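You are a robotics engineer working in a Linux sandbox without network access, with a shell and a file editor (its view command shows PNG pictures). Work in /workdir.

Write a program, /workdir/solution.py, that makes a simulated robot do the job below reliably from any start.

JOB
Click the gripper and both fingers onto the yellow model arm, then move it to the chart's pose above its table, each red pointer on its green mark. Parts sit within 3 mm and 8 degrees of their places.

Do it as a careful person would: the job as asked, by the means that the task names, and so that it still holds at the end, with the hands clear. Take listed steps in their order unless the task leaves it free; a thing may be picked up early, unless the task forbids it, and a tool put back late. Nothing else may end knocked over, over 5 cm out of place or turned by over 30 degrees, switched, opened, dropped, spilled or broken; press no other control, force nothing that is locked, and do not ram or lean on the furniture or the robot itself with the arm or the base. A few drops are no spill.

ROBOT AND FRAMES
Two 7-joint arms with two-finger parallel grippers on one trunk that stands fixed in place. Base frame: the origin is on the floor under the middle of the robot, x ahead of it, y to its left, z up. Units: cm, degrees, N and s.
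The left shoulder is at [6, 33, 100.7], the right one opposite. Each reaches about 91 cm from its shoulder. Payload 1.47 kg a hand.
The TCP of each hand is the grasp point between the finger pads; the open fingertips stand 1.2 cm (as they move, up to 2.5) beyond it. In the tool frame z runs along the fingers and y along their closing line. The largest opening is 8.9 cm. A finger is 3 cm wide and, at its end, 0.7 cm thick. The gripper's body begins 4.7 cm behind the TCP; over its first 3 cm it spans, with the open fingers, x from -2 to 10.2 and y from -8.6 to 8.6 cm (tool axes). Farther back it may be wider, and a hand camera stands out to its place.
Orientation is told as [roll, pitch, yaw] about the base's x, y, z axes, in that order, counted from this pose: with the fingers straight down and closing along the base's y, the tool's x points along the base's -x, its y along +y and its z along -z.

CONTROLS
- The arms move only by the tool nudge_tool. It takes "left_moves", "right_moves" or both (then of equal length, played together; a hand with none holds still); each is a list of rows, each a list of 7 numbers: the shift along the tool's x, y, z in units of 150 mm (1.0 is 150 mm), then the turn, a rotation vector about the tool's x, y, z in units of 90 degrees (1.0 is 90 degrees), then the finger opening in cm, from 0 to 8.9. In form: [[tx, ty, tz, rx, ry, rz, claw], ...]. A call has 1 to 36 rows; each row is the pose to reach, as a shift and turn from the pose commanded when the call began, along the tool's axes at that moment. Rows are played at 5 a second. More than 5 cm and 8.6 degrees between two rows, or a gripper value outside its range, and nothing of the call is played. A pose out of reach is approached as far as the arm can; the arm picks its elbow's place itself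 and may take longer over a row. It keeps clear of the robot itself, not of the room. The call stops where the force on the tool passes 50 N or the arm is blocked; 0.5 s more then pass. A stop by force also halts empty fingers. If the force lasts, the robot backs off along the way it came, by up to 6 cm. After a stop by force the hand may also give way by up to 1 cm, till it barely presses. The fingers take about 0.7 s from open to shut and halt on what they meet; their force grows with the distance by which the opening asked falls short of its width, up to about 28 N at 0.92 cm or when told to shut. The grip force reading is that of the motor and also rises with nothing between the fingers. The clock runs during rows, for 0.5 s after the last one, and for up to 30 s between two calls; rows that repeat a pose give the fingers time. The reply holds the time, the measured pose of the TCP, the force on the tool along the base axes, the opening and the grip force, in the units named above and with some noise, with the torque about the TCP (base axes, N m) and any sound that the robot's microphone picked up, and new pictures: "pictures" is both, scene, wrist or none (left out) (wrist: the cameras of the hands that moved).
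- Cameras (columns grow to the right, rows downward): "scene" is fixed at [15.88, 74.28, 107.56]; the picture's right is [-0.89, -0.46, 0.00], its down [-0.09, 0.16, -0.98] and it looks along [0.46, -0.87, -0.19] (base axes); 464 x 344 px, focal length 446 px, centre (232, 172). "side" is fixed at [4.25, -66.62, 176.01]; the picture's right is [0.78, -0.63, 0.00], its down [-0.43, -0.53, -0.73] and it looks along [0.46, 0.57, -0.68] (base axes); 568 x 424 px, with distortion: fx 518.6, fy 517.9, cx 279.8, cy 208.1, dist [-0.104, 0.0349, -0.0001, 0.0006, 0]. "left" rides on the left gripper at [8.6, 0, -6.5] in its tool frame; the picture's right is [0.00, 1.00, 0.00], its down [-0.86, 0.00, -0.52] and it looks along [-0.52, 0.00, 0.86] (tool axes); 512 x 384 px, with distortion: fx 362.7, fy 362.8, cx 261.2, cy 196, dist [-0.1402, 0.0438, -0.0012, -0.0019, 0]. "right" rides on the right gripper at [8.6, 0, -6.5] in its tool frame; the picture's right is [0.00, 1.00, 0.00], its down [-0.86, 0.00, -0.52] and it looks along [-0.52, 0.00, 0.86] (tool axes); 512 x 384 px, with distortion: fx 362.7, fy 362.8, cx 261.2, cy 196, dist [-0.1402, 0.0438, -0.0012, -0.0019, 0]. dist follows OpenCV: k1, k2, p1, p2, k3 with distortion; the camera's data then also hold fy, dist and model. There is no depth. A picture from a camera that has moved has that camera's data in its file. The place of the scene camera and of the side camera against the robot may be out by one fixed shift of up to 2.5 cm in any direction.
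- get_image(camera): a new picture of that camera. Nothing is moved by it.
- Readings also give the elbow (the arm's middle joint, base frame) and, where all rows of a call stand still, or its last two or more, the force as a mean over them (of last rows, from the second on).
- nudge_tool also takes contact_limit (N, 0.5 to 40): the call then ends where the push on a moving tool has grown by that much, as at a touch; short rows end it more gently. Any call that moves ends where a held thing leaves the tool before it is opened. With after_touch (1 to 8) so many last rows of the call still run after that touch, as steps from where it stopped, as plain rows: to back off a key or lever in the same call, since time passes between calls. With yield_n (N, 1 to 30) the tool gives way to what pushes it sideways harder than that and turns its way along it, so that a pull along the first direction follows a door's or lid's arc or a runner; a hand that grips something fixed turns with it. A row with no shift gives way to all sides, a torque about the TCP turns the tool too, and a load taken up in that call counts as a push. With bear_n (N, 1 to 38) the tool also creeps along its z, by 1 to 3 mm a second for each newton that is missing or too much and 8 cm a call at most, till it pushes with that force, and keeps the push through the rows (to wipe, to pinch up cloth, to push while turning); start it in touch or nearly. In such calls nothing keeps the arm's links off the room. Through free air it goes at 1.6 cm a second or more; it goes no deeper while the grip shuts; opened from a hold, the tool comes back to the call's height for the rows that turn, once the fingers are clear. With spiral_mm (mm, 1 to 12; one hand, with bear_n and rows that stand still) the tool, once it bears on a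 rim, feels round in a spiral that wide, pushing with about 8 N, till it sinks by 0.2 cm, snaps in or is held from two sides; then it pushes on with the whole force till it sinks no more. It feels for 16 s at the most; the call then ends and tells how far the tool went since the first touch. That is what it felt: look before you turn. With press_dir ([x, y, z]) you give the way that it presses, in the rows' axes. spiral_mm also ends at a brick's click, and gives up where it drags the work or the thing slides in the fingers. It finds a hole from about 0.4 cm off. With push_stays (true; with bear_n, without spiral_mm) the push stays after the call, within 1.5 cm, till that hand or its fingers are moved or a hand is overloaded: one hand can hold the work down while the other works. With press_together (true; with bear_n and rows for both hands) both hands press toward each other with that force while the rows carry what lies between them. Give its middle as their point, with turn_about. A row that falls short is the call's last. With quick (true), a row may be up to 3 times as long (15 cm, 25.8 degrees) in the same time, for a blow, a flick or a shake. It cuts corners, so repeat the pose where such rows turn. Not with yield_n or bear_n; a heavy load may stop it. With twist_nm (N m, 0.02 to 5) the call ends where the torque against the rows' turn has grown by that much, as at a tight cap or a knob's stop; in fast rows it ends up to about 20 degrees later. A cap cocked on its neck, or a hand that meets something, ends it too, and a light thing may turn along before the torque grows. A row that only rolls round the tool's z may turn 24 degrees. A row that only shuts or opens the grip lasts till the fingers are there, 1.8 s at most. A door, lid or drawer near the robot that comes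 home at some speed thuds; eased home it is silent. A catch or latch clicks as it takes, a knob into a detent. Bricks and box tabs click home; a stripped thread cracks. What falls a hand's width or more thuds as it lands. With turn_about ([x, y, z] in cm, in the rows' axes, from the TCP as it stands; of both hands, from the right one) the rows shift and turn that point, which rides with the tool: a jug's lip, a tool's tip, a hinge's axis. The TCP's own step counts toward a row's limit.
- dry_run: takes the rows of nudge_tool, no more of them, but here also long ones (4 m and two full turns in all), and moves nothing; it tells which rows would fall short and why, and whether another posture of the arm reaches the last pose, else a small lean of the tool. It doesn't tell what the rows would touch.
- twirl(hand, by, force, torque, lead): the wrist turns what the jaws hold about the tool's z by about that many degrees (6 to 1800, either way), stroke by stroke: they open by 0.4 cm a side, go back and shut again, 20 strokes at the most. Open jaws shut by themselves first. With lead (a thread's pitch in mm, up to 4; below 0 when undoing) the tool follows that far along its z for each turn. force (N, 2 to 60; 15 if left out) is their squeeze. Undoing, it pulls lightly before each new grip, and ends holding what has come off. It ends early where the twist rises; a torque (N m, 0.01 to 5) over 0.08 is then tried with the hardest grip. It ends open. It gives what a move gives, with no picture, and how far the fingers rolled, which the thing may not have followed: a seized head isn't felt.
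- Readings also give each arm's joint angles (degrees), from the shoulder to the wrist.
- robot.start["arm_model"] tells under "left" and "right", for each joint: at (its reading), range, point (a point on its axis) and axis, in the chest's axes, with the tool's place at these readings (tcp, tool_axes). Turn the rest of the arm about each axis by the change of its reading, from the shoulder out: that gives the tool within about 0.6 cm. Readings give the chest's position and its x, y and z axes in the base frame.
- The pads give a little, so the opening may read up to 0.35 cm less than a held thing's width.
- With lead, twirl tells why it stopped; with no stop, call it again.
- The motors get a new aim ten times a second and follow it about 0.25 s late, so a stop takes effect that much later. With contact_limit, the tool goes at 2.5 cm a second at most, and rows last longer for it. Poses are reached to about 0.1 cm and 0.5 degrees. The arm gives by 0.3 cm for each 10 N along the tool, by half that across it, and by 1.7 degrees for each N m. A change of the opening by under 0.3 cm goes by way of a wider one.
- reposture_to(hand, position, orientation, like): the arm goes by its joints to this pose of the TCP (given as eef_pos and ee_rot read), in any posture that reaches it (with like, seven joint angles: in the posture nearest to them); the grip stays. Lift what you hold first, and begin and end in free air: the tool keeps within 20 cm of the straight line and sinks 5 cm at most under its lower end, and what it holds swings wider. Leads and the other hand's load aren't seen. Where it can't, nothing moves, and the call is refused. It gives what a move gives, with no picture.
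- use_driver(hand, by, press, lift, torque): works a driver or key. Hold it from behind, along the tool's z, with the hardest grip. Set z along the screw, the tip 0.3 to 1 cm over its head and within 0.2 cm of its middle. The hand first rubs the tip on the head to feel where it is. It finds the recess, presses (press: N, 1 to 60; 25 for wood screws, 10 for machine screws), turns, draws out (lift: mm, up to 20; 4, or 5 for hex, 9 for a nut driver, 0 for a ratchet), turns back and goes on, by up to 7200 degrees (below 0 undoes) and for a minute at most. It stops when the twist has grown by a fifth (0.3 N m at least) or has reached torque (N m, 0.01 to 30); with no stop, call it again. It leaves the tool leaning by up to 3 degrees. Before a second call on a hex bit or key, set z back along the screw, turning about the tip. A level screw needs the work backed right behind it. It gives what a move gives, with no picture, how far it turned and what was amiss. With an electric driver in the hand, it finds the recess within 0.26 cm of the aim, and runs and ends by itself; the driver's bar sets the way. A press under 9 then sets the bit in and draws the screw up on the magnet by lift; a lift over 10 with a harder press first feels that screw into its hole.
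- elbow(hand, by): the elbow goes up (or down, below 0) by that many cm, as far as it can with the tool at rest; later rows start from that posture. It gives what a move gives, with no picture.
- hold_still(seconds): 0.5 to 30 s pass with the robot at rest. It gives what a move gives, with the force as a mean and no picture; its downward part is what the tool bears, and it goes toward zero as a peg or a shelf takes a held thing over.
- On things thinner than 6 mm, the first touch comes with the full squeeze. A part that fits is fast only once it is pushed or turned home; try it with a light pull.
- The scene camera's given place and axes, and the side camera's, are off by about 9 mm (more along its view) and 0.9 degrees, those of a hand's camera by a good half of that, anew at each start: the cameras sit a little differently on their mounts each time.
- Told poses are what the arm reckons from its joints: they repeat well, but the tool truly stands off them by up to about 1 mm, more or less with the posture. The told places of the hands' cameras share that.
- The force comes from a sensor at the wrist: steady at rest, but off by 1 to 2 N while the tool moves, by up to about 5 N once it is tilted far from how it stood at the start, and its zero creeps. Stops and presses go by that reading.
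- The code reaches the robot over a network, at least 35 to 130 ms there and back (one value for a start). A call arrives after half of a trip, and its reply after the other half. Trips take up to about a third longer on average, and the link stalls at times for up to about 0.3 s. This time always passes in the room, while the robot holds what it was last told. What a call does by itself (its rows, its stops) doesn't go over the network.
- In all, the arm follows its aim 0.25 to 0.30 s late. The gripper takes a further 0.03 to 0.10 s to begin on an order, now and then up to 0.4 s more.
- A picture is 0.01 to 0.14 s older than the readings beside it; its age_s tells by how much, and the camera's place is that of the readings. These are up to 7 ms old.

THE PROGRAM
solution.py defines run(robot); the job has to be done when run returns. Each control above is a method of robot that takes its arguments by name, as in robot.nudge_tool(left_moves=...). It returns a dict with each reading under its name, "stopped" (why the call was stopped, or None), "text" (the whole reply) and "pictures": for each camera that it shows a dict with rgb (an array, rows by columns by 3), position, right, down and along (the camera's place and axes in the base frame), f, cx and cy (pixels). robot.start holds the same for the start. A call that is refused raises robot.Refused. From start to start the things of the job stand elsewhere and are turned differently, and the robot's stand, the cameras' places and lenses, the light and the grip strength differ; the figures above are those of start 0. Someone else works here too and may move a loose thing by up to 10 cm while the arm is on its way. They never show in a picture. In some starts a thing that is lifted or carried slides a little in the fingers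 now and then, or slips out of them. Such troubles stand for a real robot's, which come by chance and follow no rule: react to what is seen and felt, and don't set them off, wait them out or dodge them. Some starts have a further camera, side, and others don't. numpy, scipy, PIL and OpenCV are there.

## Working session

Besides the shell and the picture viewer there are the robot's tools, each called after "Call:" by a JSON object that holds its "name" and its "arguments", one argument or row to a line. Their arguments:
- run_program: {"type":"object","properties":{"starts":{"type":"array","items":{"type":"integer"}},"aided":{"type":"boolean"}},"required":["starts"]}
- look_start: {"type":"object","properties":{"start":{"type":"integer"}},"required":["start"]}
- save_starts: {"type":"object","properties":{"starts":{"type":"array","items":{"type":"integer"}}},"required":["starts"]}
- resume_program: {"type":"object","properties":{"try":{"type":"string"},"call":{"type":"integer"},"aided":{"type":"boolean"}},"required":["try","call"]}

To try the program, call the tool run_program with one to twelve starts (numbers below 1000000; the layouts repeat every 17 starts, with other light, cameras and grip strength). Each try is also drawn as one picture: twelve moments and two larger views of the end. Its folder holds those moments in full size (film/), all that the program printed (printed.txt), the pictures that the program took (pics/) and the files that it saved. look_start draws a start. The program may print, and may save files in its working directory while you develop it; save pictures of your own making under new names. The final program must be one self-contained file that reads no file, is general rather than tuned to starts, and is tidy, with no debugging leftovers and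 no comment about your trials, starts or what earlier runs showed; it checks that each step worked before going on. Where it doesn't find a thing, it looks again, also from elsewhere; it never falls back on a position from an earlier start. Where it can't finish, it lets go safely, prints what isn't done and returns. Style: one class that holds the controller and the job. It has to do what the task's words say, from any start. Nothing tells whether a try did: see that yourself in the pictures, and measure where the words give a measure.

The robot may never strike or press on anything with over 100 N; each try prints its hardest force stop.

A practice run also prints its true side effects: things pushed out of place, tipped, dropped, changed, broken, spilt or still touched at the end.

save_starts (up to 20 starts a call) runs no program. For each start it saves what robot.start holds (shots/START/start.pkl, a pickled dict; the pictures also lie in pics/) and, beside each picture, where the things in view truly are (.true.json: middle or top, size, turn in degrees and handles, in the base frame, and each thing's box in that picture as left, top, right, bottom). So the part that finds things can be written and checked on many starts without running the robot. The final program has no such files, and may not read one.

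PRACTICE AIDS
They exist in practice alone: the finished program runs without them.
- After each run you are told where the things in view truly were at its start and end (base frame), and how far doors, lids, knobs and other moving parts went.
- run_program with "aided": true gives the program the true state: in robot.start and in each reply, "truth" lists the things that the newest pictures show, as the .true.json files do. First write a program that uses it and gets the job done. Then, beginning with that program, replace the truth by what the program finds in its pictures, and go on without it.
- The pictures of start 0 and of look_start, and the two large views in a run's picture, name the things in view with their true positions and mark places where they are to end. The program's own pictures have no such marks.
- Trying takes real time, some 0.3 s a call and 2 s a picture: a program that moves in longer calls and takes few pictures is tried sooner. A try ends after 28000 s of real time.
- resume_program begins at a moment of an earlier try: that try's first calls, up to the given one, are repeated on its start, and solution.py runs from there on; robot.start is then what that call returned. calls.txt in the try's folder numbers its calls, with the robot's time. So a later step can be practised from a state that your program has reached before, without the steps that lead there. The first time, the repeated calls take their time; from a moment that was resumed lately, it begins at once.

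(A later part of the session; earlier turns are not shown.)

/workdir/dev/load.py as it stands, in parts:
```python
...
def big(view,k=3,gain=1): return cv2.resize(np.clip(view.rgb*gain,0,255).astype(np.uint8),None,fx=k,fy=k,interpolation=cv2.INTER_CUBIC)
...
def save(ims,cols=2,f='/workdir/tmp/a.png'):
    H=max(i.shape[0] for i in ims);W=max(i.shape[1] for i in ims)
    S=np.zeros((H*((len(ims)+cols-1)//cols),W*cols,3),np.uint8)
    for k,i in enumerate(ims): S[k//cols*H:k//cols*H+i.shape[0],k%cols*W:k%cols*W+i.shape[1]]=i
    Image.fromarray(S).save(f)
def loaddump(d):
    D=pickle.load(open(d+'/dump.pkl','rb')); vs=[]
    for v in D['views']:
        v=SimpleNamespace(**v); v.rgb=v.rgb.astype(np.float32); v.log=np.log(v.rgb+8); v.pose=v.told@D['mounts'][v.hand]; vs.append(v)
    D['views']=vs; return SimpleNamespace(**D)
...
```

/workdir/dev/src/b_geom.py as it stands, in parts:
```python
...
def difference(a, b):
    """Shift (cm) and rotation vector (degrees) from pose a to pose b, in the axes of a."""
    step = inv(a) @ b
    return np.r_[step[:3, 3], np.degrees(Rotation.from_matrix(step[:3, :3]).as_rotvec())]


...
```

```bash
cd /workdir/dev; cat src/e_kin.py src/f_room.py src/z_job.py; cat devbase.py build.py load.py e6.py
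```

```text
# ---------------------------------------------------------------------------- the robot's arms

FINGERS_DOWN = frame(axes=np.diag([-1.0, 1.0, -1.0]))


def make_chain(start, hand):
    model = start["arm_model"][hand]
    chest = frame(start["chest position"], np.transpose(start["chest axes"]))
    left, _, right = np.linalg.svd(np.transpose(model["tool_axes"]))
    axes = unit(model["axis"] @ chest[:3, :3].T)
    low, high = np.transpose(model["range"])
    return SimpleNamespace(axes=axes, skews=np.cross(np.eye(3), axes[:, None]), points=apply(chest, model["point"]),
                           at=np.array(model["at"]), low=low, high=high, tool=chest @ frame(model["tcp"], left @ right))


def forward(chain, postures):
    """Tool poses, joint places and joint axes for a list of postures."""
    angles = np.radians(postures - chain.at)
    pose = np.tile(np.eye(4), (len(postures), 1, 1))
    points, axes = [], []
    for angle, axis, skew, point in zip(angles.T, chain.axes, chain.skews, chain.points):
        points.append(pose[:, :3, :3] @ point + pose[:, :3, 3])
        axes.append(pose[:, :3, :3] @ axis)
        spin = np.eye(3) + np.sin(angle)[:, None, None] * skew + (1 - np.cos(angle))[:, None, None] * (skew @ skew)
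        pose[:, :3, :3] = pose[:, :3, :3] @ spin
        pose[:, :3, 3] = points[-1] - pose[:, :3, :3] @ point
    return pose @ chain.tool, np.stack(points, 1), np.stack(axes, 1)


def joint_step(chain, postures, goals, damping):
    """The least joint motion toward the goal poses, as the arm itself picks it; also the miss and the Jacobian."""
    tools, points, axes = forward(chain, postures)
    spin = goals[..., :3, :3] @ np.swapaxes(tools[:, :3, :3], 1, 2)
    sine = (spin[:, [2, 0, 1], [1, 2, 0]] - spin[:, [1, 2, 0], [2, 0, 1]]) / 2
    size = np.linalg.norm(sine, axis=1, keepdims=True) + 1e-9
    angle = np.arctan2(size, (np.trace(spin, axis1=1, axis2=2)[:, None] - 1) / 2)
    miss = np.c_[(goals[..., :3, 3] - tools[:, :3, 3]) / 30, sine / size * angle]
    jacobian = np.concatenate([np.cross(axes, tools[:, None, :3, 3] - points) / 30, axes], 2)
    gram = np.swapaxes(jacobian, 1, 2) @ jacobian
    step = np.degrees(jacobian @ np.linalg.solve(gram + damping * np.eye(6), miss[..., None]))[..., 0]
    step *= np.minimum(1, 25 / (np.abs(step).max(1, keepdims=True) + 1e-9))
    return step, np.linalg.norm(miss, axis=1), gram


def strain(chain, postures, gram):
    """How awkward each postures is; infinite near a joint's end or where the arm is stretched or folded."""
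    room = np.minimum(postures - chain.low, chain.high - postures)
    room[:, 3] = np.minimum(postures[:, 3] - 24, 180 - postures[:, 3])
    agility = np.sqrt(np.abs(np.linalg.eigvalsh(gram)[:, 0]))
    cost = (np.maximum(0, 40 - room) ** 2).sum(1) / 500 + np.maximum(0, 0.25 - agility) * 12
    cost += (postures[:, 2] / 90) ** 2 * 0.6
    return np.where((room.min(1) > 15) & (agility > 0.07) & (np.abs(postures[:, 2]) < 125), cost, np.inf)


def solve_postures(chain, goals, now):
    """Several postures for each goal pose, with their strain."""
    toward = goals[:, :3, 3] - 25 * goals[:, :3, 2] - chain.points[0]
    heading = np.degrees(np.arctan2(toward[:, 1], toward[:, 0])) * chain.axes[0, 2]
    seeds = np.array([[swing, -abs(swing) / 3, -swing * 0.8, 110, roll, bend, 0]
                      for swing in (-40, 0, 40, 80) for roll, bend in ((0, 70), (-120, 60), (120, 60), (0, -40))], float)
    seeds = seeds + heading[:, None, None] * np.eye(7)[0]
    postures = np.concatenate([seeds, np.tile(now, (len(goals), 1, 1))], 1)
    count = postures.shape[1]
    postures, goals = postures.reshape(-1, 7), np.repeat(goals, count, 0)
    for k in range(26):
        step, miss, gram = joint_step(chain, postures, goals, 0.02 if k < 14 else 1e-4)
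        postures = postures + step
        postures[:, ::2] = (postures[:, ::2] + 180) % 360 - 180
        postures[:, 1::2] = np.clip(postures[:, 1::2], chain.low[1::2] + [16, 40, 16], chain.high[1::2] - 16)
    cost = np.where(miss < 1e-3, strain(chain, postures, gram), np.inf)
    return postures.reshape(-1, count, 7), cost.reshape(-1, count)


def follow(chain, postures, path):
    """The postures that the arm goes through along the path from each of these, and the worst strain."""
    trail, worst = [], np.zeros(len(postures))
    for goal in path:
        for _ in range(3):
            step, miss, gram = joint_step(chain, postures, goal, 1e-4)
            postures = postures + step
        worst = np.maximum(worst, np.where(miss < 2e-3, strain(chain, postures, gram), np.inf))
        trail.append(postures)
    return np.stack(trail, 1), worst


ARM_RADII = np.array([7.0, 7.0, 7.0, 7.5, 6.5, 6.0, 6.0, 6.0, 7.0, 5.5, 5.0])
HAND_BALLS = np.array([[0, 0, -12, 6.5], [0, 0, -5.5, 8.5], [0, 0, 0, 5.5], [8.5, 0, -8.5, 3.5]])


def arm_balls(chain, postures):
    """Centres of balls round the arm's links, from the shoulder to the hand, and their radii."""
    tools, points, axes = forward(chain, postures)
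    shoulder, upper, elbow, wrist, last = (points[:, k] for k in (0, 2, 3, 4, 6))
    back = axes[:, 4] * np.sign(((elbow - wrist) * axes[:, 4]).sum(1, keepdims=True))
    arm = [shoulder + (upper - shoulder) * share for share in (0, 0.35, 0.7)] + [elbow]
    arm += [wrist + back * far for far in (28, 21, 14, 7, 0)] + [last - 9.7 * tools[:, :3, 2], last - 4 * tools[:, :3, 2]]
    return np.concatenate([np.stack(arm, 1), apply(tools, HAND_BALLS[:, :3])], 1), np.r_[ARM_RADII, HAND_BALLS[:, 3]]


def straight(corners, step=3.0):
    """Postures along straight lines in joint space."""
    lines = [np.linspace(a, b, int(np.abs((b - a) * [1, 1, 1, 0.8, 0.6, 0.6, 0.3]).max() / step) + 2)
             for a, b in zip(corners, corners[1:])]
    return np.concatenate(lines)


# ---------------------------------------------------------------------------- the room round the kit

TABLE = 74.0
TALLEST = 27.5
MAP_CELL = 1.0
MAP = plan_grid((0, -100), (115, 100), MAP_CELL, TABLE)
# Per hand: where its camera stands, what it looks at (both in the kit's frame) and how it is rolled.
SURVEY = {
    "right": [((-27, -14, 36), (-8, -10, 0), -10), ((-22, -30, 36), (-9, -25, 0), -50),
              ((-9, -32, 30), (-5, -10, 0), 0), ((-13, -10, 34), (-8, -10, 0), -130), ((-26, 2, 26), (-7, -9, 0), -70)],
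    "left": [((-28, 2, 34), (-10, -2, 0), 10), ((-14, 24, 31), (-5, 2, 0), -10), ((-8, 17, 35), (-1, 8, 0), 150),
             ((-15, -3, 34), (-11, -4, 0), 130), ((-24, -14, 26), (-6, -5, 0), 70)]}


def disc(radius):
    return cv2.getStructuringElement(cv2.MORPH_ELLIPSE, (2 * radius + 1,) * 2)


def bare_table(view, kit, joints):
    """The cells of the map where the view shows plain wood."""
    covered = silhouette(view, own_fingers(view) + kit_solids(kit, joints), 3)
    image, valid = from_above(view, MAP, covered)
    board = valid & (distance(MAP, placed(kit, [BOARD])) < 0.01)
    if board.sum() < 30:
        return np.zeros(MAP.shape[:2], bool)
    tint = warmth(image) - np.median(warmth(image)[board])
    wood = valid & (tint > 0.25) & (tint < 1.0) & (image.mean(2) > np.median(image.mean(2)[board]) - 0.7)
    return cv2.morphologyEx(wood.astype(np.uint8), cv2.MORPH_OPEN, disc(2)) > 0


def room_heights(bare, front):
    """How high things may stand on each cell: whatever is not known as bare rises steeply from its edge."""
    bare = (bare | (MAP[..., 0] < front)).astype(np.uint8)
    bare = cv2.morphologyEx(bare, cv2.MORPH_CLOSE, disc(4))
    return np.minimum(TALLEST, 3.0 * MAP_CELL * cv2.distanceTransform(1 - bare, cv2.DIST_L2, 3))


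class ModelArmJob:
    """Drives the robot and does the job: look, mount the three parts, pose the model arm, check."""

    def __init__(self, robot):
        self.robot = robot
        self.reply = robot.start
        self.chains = {hand: make_chain(robot.start, hand) for hand in HANDS}
        self.aim = {hand: self.tool(hand) for hand in HANDS}
        self.claw = {hand: min(8.9, robot.start[hand + "_width"]) for hand in HANDS}
        self.load = {hand: None for hand in HANDS}
        self.mounts = {hand: np.eye(4) for hand in HANDS}
        self.lens = {hand: inv(self.tool(hand)) @ make_view(robot.start["pictures"][hand]).told for hand in HANDS}
        self.random = np.random.default_rng(0)
        self.clouds = {}
        self.views = []
        self.table = TABLE
        self.bare = np.zeros(MAP.shape[:2], bool)
        self.heights = room_heights(self.bare, 25.0)
        self.kit = None
        self.joints = PARKED.copy()
        self.loose = []
        self.mounted = []

    # ------------------------------------------------------------------------ readings and plain moves

    def tool(self, hand):
        spin = Rotation.from_euler("xyz", self.reply[hand + "_ee_rot"], degrees=True).as_matrix()
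        return frame(self.reply[hand + "_eef_pos"], spin) @ FINGERS_DOWN

    def posture(self, hand):
        return np.array(self.reply[hand + "_joint angles"], float)

    def width(self, hand):
        return self.reply[hand + "_width"]

    def force(self, hand):
        return np.array(self.reply[hand + "_contact_force"], float)

    def heard(self, sound):
        return any(line.startswith("heard") and sound in line for line in self.reply["text"].splitlines())

    def note(self, hand, reply, aim):
        """Takes in a move's reply; tells whether the move went through."""
        self.reply = reply
        through = not reply["stopped"] and "out of reach" not in reply["text"]
        self.aim[hand] = aim if through else self.tool(hand)
        return through

    def move(self, hand, poses, step=2.0, angle=5.0, rest=0, **options):
        """Moves the tool through the poses on straight lines."""
        rows = interpolate([self.aim[hand], *poses], step, angle)[1:]
        rows += rows[-1:] * rest
        while rows:
            batch, rows = rows[:36], rows[36:]
            moves = [[*(difference(self.aim[hand], pose) / ([15] * 3 + [90] * 3)).tolist(), float(self.claw[hand])]
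                     for pose in batch]
            if not self.note(hand, self.robot.nudge_tool(**{hand + "_moves": moves}, **options), batch[-1]):
                return False
        return True

    def set_claw(self, hand, opening):
        if abs(opening - self.claw[hand]) > 0.01:
            self.claw[hand] = opening
            self.move(hand, [self.aim[hand]], rest=2)

    # ------------------------------------------------------------------------ keeping clear of things

    def obstacles(self, joints=None, without=None):
        joints = self.joints if joints is None else joints
        if self.kit is None:
            return []
        solids = kit_solids(self.kit, joints) + placed(self.kit, [BOARD])
        return solids

    def cloud(self, opening, load):
        """Points on the hand and on what it holds, each with the distance that it is to keep."""
        key = round(opening, 1)
        if key not in self.clouds:
            solids = hand_solids(key)
            tips = surface(solids[:2] + [solids[8], solids[13]], 0.5)
            rest = surface(solids[2:8] + solids[9:13] + solids[14:], 1.2)
            self.clouds[key] = np.r_[tips, rest], np.r_[np.zeros(len(tips)), np.full(len(rest), 0.45)]
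        points, radii = self.clouds[key]
        if load:
            extra = surface(load, 0.7)
            return np.r_[points, extra], np.r_[radii, np.zeros(len(extra))]
        return points, radii

    def room_for(self, points, radii, solids):
        """The least clearance in each row of points, counted up to 3 cm."""
        cells = ((points[..., :2] - MAP[0, 0, :2]) / MAP_CELL).round().astype(int)
        cells = np.clip(cells, 0, np.array(MAP.shape[:2]) - 1)
        room = points[..., 2] - self.table - self.heights[cells[..., 0], cells[..., 1]] - radii
        radii = np.broadcast_to(radii, room.shape)
        if solids:
            centres = np.array([s.pose[:3, 3] for s in solids])
            spans = np.array([np.abs(s.pose[:3, :3]) @ s.half for s in solids])
            near = ((points + radii[..., None] > (centres - spans).min(0) - 3)
                    & (points - radii[..., None] < (centres + spans).max(0) + 3)).all(-1)
            room[near] = np.minimum(room[near], distance(points[near], solids) - radii[near])
        return np.minimum(room.min(-1), 3.0)

    def hand_room(self, tools, opening, solids, load=None):
        points, radii = self.cloud(opening, load)
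        return self.room_for(apply(np.asarray(tools), points), radii, solids)

    def arm_room(self, hand, postures, solids):
        """Clearance of the arm's links from the room, from the other arm and from the robot's own columns."""
        other = HANDS[1 - HANDS.index(hand)]
        balls, radii = arm_balls(self.chains[hand], postures)
        others = arm_balls(self.chains[other], self.posture(other)[None])[0][0]
        columns = [self.chains[side].points[0] - drop * Z for side in HANDS for drop in (8, 16, 24)]
        fixed, fixed_radii = np.r_[others, columns], np.r_[radii, np.full(6, 7.0)]
        apart = np.linalg.norm(balls[:, 3:, None] - fixed, axis=-1) - radii[3:, None] - fixed_radii - 1.5
        own = np.linalg.norm(balls[:, 8:, None] - balls[:, None, :3], axis=-1) - radii[8:, None] - radii[:3]
        room = self.room_for(balls[:, 3:11], radii[3:11], solids)
        return np.minimum(room, np.minimum(apart.min((1, 2)), own.min((1, 2))))

    def choose(self, options, solids, enough=3):
        """Picks the cheapest option (hand, path, cost) whose path the arm can follow, and gives it its posture."""
        options = sorted(options, key=lambda option: option.cost)
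        found = []
        for first in range(0, len(options), 16):
            batch = options[first:first + 16]
            if len(found) >= enough and batch[0].cost + 0.5 > sorted(option.total for option in found)[0]:
                break
            for hand in HANDS:
                mine, chain = [option for option in batch if option.hand == hand], self.chains[hand]
                if not mine:
                    continue
                solved = solve_postures(chain, np.array([option.path[0] for option in mine]), self.posture(hand))
                for option, postures, costs in zip(mine, *solved):
                    postures = postures[np.isfinite(costs)]
                    if not len(postures):
                        continue
                    trails, costs = follow(chain, postures, interpolate(option.path, 4.0, 10.0))
                    room = self.arm_room(hand, trails.reshape(-1, 7), solids).reshape(len(postures), -1).min(1)
                    costs = np.where(room > 0.5, costs + np.abs(postures - self.posture(hand)).max(1) / 200, np.inf)
                    if np.isfinite(costs.min()):
                        option.posture, option.total = postures[costs.argmin()], option.cost + costs.min()
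                        found.append(option)
        return sorted(found, key=lambda option: option.total)

    def route(self, hand, goal):
        """Corner postures of a clear way through joint space, or None."""
        chain, start, solids = self.chains[hand], self.posture(hand), self.obstacles()
        load = self.load[hand] and placed(self.load[hand].grip, self.load[hand].solids)
        opening = self.width(hand)

        def room(postures):
            return np.minimum(self.hand_room(forward(chain, postures)[0], opening, solids, load),
                              self.arm_room(hand, postures, solids))

        ends = np.array([start, goal])
        end_tools, end_room = forward(chain, ends)[0], room(ends)

        def clear(corners):
            for step in (12.0, 1.5):
                postures = straight(corners, step)
                places = forward(chain, postures)[0][:, :3, 3]
                from_ends = np.linalg.norm(places[:, None] - end_tools[:, :3, 3], axis=-1)
                if (room(postures) < np.minimum(1.8, (end_room - 0.1 + 0.12 * from_ends).min(1))).any():
                    return False
                if load and places[:, 0].min() < min(end_tools[:, 0, 3].min(), self.kit[0, 3] - 18) - 2:
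                    return False
            return True

        def eased(spread):
            """Both end postures with the tool raised and drawn back."""
            moved = end_tools.copy()
            moved[:, :3, 3] += self.random.uniform(0, spread, (2, 1)) * (Z - 0.7 * end_tools[:, :3, 2])
            moved[:, :3, 3] += self.random.normal(0, spread / 4, (2, 3)) - spread / 5 * X
            postures = ends
            for _ in range(6):
                postures = np.clip(postures + joint_step(chain, postures, moved, 0.01)[0], chain.low + 12, chain.high - 12)
            return postures

        if clear(ends):
            return ends
        for spread in (6, 10, 14, 18, 24, 30):
            tries = []
            for _ in range(12):
                a, b = eased(spread)
                middle = (a + b) / 2 + self.random.normal(0, spread, 7) + [0, -spread, 0, 0, 0, 0, 0]
                middle = np.clip(middle, chain.low + 12, chain.high - 12)
                tries += [[start, a, goal], [start, b, goal], [start, a, b, goal], [start, a, middle, b, goal]]
            for corners in sorted(tries, key=lambda corners: len(straight(corners))):
                if clear(corners):
                    return np.array(corners)
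        return None

    def travel(self, hand, corners, goal):
        """Takes the arm by its joints through the corner postures to the goal pose."""
        postures = np.concatenate([np.linspace(a, b, int(np.abs(b - a).max() / 70) + 2)[1:]
                                   for a, b in zip(corners, corners[1:])])
        poses = [*forward(self.chains[hand], postures)[0][:-1], goal]
        for posture, pose in zip(postures, poses):
            angles = Rotation.from_matrix((pose @ FINGERS_DOWN)[:3, :3]).as_euler("xyz", degrees=True)
            try:
                reply = self.robot.reposture_to(hand=hand, position=pose[:3, 3].tolist(), orientation=angles.tolist(),
                                                like=posture.tolist())
            except self.robot.Refused as e:
                print("REFUSED", e)
                return False
            if not self.note(hand, reply, pose):
                return False
        return True

    def reach(self, options, solids=None):
        """Takes a hand to the start of the best option that it can get to, and gives that option."""
        for option in self.choose(options, self.obstacles() if solids is None else solids)[:6]:
            corners = self.route(option.hand, option.posture)
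            if corners is not None and self.travel(option.hand, corners, option.path[0]):
                return option
        return None

    def park(self, hand):
        side = 1 if hand == "left" else -1
        if self.tool(hand)[0, 3] > 27 or side * self.tool(hand)[1, 3] < 44 or self.tool(hand)[2, 3] < 108:
            poses = [shift(24, side * 52, 114) @ turn(Z, side * yaw) @ FINGERS_DOWN for yaw in range(0, 360, 45)]
            self.reach([SimpleNamespace(hand=hand, path=[pose], cost=0.0) for pose in poses])

    # ------------------------------------------------------------------------ looking

    def picture(self, hand):
        view = make_view(self.robot.get_image(camera=hand)["pictures"][hand], hand, self.tool(hand), self.width(hand))
        view.pose = view.told @ self.mounts[hand]
        return view

    def viewpoint(self, hand, eye, target, roll):
        """The tool pose that puts the camera at the eye, with the target a little above the picture's middle."""
        along = unit(np.subtract(target, eye))
        down = unit(np.cross(along, Y))
        camera = frame(eye, np.column_stack([np.cross(down, along), down, along])) @ turn(Z, -roll) @ turn(X, -5)
        return camera @ inv(self.lens[hand] @ self.mounts[hand])

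    def look_from(self, hand, eye, target, liked_roll=0):
        """A picture of the target from that place, or from the nearest one that the arm can get to."""
        options = [SimpleNamespace(hand=hand, path=[self.viewpoint(hand, np.add(eye, move), target, liked_roll + roll)],
                                   cost=abs(roll) / 30 + np.linalg.norm(move) / 3)
                   for roll in range(-180, 180, 20) for move in (0 * X, -5 * X, 4 * Z, 4 * Z - 8 * X)]
        room = self.hand_room([option.path[0] for option in options], self.width(hand), self.obstacles())
        if not self.reach([option for option, free in zip(options, room) if free > 1.5]):
            return None
        self.move(hand, [self.aim[hand]])
        self.views.append(self.picture(hand))
        return self.views[-1]

    def find_kit(self):
        for hand in HANDS:
            self.move(hand, [shift(z=max(0.0, 112 - self.tool(hand)[2, 3])) @ self.aim[hand]], step=3.0)
        views = [make_view(self.robot.start["pictures"][hand], hand, self.aim[hand], self.width(hand)) for hand in HANDS]
        for view, hand in zip(views, HANDS):
            view.tool = view.told @ inv(self.lens[hand])
        places = [("left", 30, 14), ("right", 30, -12), ("right", 22, -35), ("left", 22, 38), ("left", 42, 10)]
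        while True:
            for view in views:
                covered = silhouette(view, own_fingers(view), 6)
                lattice = hole_lattice(dark_dots(view, TABLE + 1, (20, -60), (90, 60), covered))
                kit, score = match_board(view, *lattice, covered) if lattice else (None, 0)
                print("kit", score, None if kit is None else kit[:3, 3])
                if score > 0.35:
                    self.kit = kit
                    self.views.append(view)
                    return
            if not places:
                raise RuntimeError("the model arm's board was not found")
            hand, x, y = places.pop(0)
            self.park(HANDS[1 - HANDS.index(hand)])
            views = [view for view in [self.look_from(hand, (x - 4, y, 120), (x + 20, y * 0.7, TABLE))] if view]

    def survey(self):
        """Views the board and the table round it with both hands, and calibrates their cameras on the board."""
        sightings = []
        for hand, stations in SURVEY.items():
            self.park(HANDS[1 - HANDS.index(hand)])
            for eye, target, roll in stations:
                self.map_room()
                view = self.look_from(hand, apply(self.kit, eye), apply(self.kit, target), roll)
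                holes = view and board_holes(view, self.kit, self.joints)
                if holes:
                    sightings.append((view, *holes))
        if any(sum(view.hand == hand for view, _, _ in sightings) < 2 for hand in HANDS):
            raise RuntimeError("the board was not seen well enough")
        self.kit, self.mounts = calibrate(sightings, self.kit)
        self.table = self.kit[2, 3] - 1
        for view in self.views:
            view.pose = view.told @ self.mounts[view.hand]
        self.map_room()

    def map_room(self):
        for view in self.views:
            if not hasattr(view, "mapped"):
                view.mapped = True
                self.bare |= bare_table(view, self.kit, self.joints)
        self.heights = room_heights(self.bare | (distance(MAP, placed(self.kit, [BOARD])) < 3), self.kit[0, 3] - 18)
import pickle, time
np.set_printoptions(precision=2,suppress=True,linewidth=200)
class Spy:
    def __init__(s,r): s.r=r; s.start=r.start; s.Refused=r.Refused; s.truth=r.start.get('truth'); s.n=0; s.wait=0
    def __getattr__(s,name):
        def f(**k):
            t=time.time(); s.n+=1
            try: rep=getattr(s.r,name)(**k)
            finally: s.wait+=time.time()-t
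            if rep.get('truth'): s.truth=rep['truth']
            ex=[l[:170] for l in rep['text'].split('\n') if not l.startswith(('left_','right_','chest','t:','taken','left joints allow','right joints allow','stops so far')) and l]
            if ex: print('   [%d %s]'%(s.n,name),ex)
            return rep
        return f
class Dev(ModelArmJob):
    def __init__(s,robot):
        s.all=[]; s.t0=time.time()
        super().__init__(Spy(robot))
    def picture(s,hand):
        v=super().picture(hand); v.truth=s.robot.truth; v.q=s.posture(hand); v.call=s.robot.n; v.tag=getattr(s,'tag',''); s.all.append(v); return v
    def tr(s,name):
        return [[v for k,v in t.items() if k in('centre','yaw','tilt','now')] for t in s.robot.truth or [] if t['name']==name]
    def tj(s):
        d={t['name'].split()[-1]:t['now'] for t in s.robot.truth or [] if 'now' in t}
        return [d.get(k) for k in('turret','boom','forearm','wrist','flange')]
    def dump(s,**more):
        vs=[]
        for v in s.all:
            d={k:x for k,x in vars(v).items() if k in('rgb','told','pose','hand','tool','opening','focal','centre','dist','truth','q','call','tag','joints')}; d['rgb']=d['rgb'].astype(np.uint8); vs.append(d)
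        pickle.dump(dict(views=vs,kit=s.kit,mounts=s.mounts,lens=s.lens,bare=s.bare,heights=s.heights,table=s.table,**more),open('dump.pkl','wb'))
        print('real %.0f s, of which robot %.0f s; calls %d'%(time.time()-s.t0,s.robot.wait,s.robot.n))
import glob,sys
src=''.join(open(f).read() for f in sorted(glob.glob('/workdir/dev/src/*.py')))
if len(sys.argv)>1:
    src+='\n\n'+open('/workdir/dev/devbase.py').read()+'\n\n'+open(sys.argv[1]).read()
else:
    src+='\n\ndef run(robot):\n    ModelArmJob(robot).run()\n'
open('/workdir/solution.py','w').write(src)
compile(src,'solution.py','exec'); print(len(src.split('\n')),'lines')
import glob,os,pickle,sys
_d=os.path.dirname(os.path.abspath(__file__))
_src=''.join(open(f).read() for f in sorted(glob.glob(_d+'/src/[a-y]_*.py')))
open('/workdir/tmp/_all.py','w').write(_src)
exec(compile(_src,'/workdir/tmp/_all.py','exec'))
from PIL import Image
R0=np.diag([-1.,1.,-1.])
def toolpose(d,h): return frame(d[h+'_eef_pos'],Rotation.from_euler('xyz',d[h+'_ee_rot'],degrees=True).as_matrix()@R0)
def oldview(f):
    d=pickle.load(open(f,'rb')); h=list(d['pictures'])[0]
    return make_view(d['pictures'][h],h,toolpose(d['last'],h),d['last'][h+'_width'])
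def startview(s,h):
    d=pickle.load(open(f'/workdir/shots/{s}/start.pkl','rb'))
    return make_view(d['pictures'][h],h,toolpose(d,h),d[h+'_width'])
def big(view,k=3,gain=1): return cv2.resize(np.clip(view.rgb*gain,0,255).astype(np.uint8),None,fx=k,fy=k,interpolation=cv2.INTER_CUBIC)
def dots(im,px,k=3,col=(255,0,0),r=1):
    for p in px: cv2.circle(im,tuple(int(v) for v in np.round((p+0.5)*k-0.5)),r,col,-1) if r else im.__setitem__((int(np.clip(round((p[1]+.5)*k-.5),0,im.shape[0]-1)),int(np.clip(round((p[0]+.5)*k-.5),0,im.shape[1]-1))),col)
def wire(im,view,solids,k=3,col=(255,0,0),occ=None,r=0):
    for s in solids:
        p,n=outline(s,0.1); P=[apply(s.pose,p+Z*s.half[2]*e) for e in(-1,1)]
        P=np.concatenate(P); P=P[~hidden(view.pose[:3,3],P,occ or solids,0.15)]
        px=project(view,P); dots(im,px[in_picture(view,px)],k,col,r)
def save(ims,cols=2,f='/workdir/tmp/a.png'):
    H=max(i.shape[0] for i in ims);W=max(i.shape[1] for i in ims)
    S=np.zeros((H*((len(ims)+cols-1)//cols),W*cols,3),np.uint8)
    for k,i in enumerate(ims): S[k//cols*H:k//cols*H+i.shape[0],k%cols*W:k%cols*W+i.shape[1]]=i
    Image.fromarray(S).save(f)
def loaddump(d):
    D=pickle.load(open(d+'/dump.pkl','rb')); vs=[]
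    for v in D['views']:
        v=SimpleNamespace(**v); v.rgb=v.rgb.astype(np.float32); v.log=np.log(v.rgb+8); v.pose=v.told@D['mounts'][v.hand]; vs.append(v)
    D['views']=vs; return SimpleNamespace(**D)
np.set_printoptions(precision=2,suppress=True,linewidth=200)
def run(robot):
    j=Dev(robot)
    try:
        j.find_kit(); j.survey()
        print('kit',j.kit[:3,3],difference(np.eye(4),j.kit)[5],[difference(np.eye(4),m) for m in j.mounts.values()])
    finally: j.dump()
```

View /workdir/start0/pics/000_scene.png

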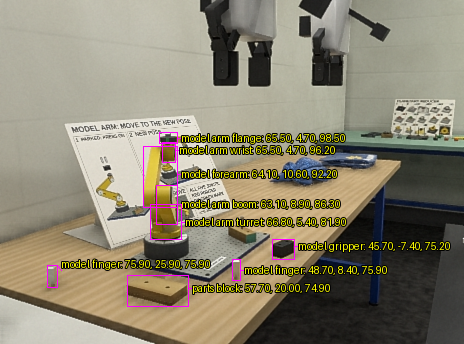

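```bash
cd /workdir/dev; cat > /workdir/tmp/v1.py <<'E'
import sys; sys.path.insert(0,'/workdir/dev')
from load import *
D=loaddump('/workdir/runs/009_start16')
print(len(D.views), D.kit[:3,3], [difference(np.eye(4),m) for m in D.mounts.values()])
save([big(v,1) for v in D.views],cols=4)
for t in D.views[0].truth: print(t)
E
python3 /workdir/tmp/v1.py
```

```text
10 [61.71 10.07 75.01] [array([-0.5 ,  0.39, -0.18,  0.03,  0.43,  0.09]), array([-0.05, -0.36,  0.78,  0.23, -0.25, -0.23])]
{'name': 'model gripper', 'centre': [47.8, -20.4, 75.2], 'size': [4.8, 2.6, 2.5], 'yaw': 22.0, 'tilt': 0, 'foot_top_z': [74.0, 76.5]}
{'name': 'model finger', 'centre': [58.6, 0.2, 76.9], 'size': [1.2, 1.2, 3.8], 'yaw': -96.0, 'tilt': 0, 'foot_top_z': [75.0, 78.8]}
{'name': 'model finger', 'centre': [57.9, 24.2, 74.6], 'size': [1.2, 1.2, 3.8], 'yaw': -61.0, 'tilt': 90, 'foot_top_z': [74.0, 75.2]}
{'name': 'model arm flange', 'centre': [60.5, 9.7, 98.5], 'moves': 'turns', 'axis': [0.0, 0.0, 1.0], 'pivot': [60.5, 9.7, 98.9], 'now': 0.0, 'shut_open': [-30.0, 150.0]}
{'name': 'model arm wrist', 'centre': [60.5, 9.7, 96.2], 'moves': 'turns', 'axis': [0.87, 0.5, 0.0], 'pivot': [61.4, 10.2, 95.5], 'now': -60.0, 'shut_open': [-90.0, 120.0]}
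{'name': 'model forearm', 'centre': [59.1, 15.6, 92.2], 'moves': 'turns', 'axis': [0.87, 0.5, 0.0], 'pivot': [56.2, 19.2, 89.5], 'now': 120.0, 'shut_open': [0.0, 120.0]}
{'name': 'model arm boom', 'centre': [58.1, 13.9, 86.3], 'moves': 'turns', 'axis': [0.87, 0.5, 0.0], 'pivot': [61.4, 10.2, 83.5], 'now': -60.0, 'shut_open': [-60.0, 60.0]}
{'name': 'model arm turret', 'centre': [61.8, 10.4, 81.9], 'moves': 'turns', 'axis': [0.0, 0.0, 1.0], 'pivot': [61.4, 10.2, 79.0], 'now': 30.0, 'shut_open': [-120.0, 120.0]}
{'name': 'parts block', 'centre': [49.8, 24.2, 74.9], 'size': [4.8, 9.0, 1.8], 'yaw': -82.0, 'tilt': 0, 'foot_top_z': [74.0, 75.8]}
{'name': 'red hose plug', 'centre': [41.4, 45.3, 74.7], 'size': [1.4, 1.4, 4.5], 'yaw': -7.0, 'tilt': 90, 'foot_top_z': [74.0, 75.4]}
{'name': 'blue hose plug', 'centre': [45.0, 56.8, 74.7], 'size': [1.4, 1.4, 4.5], 'yaw': -7.0, 'tilt': 90, 'foot_top_z': [74.0, 75.4]}
```

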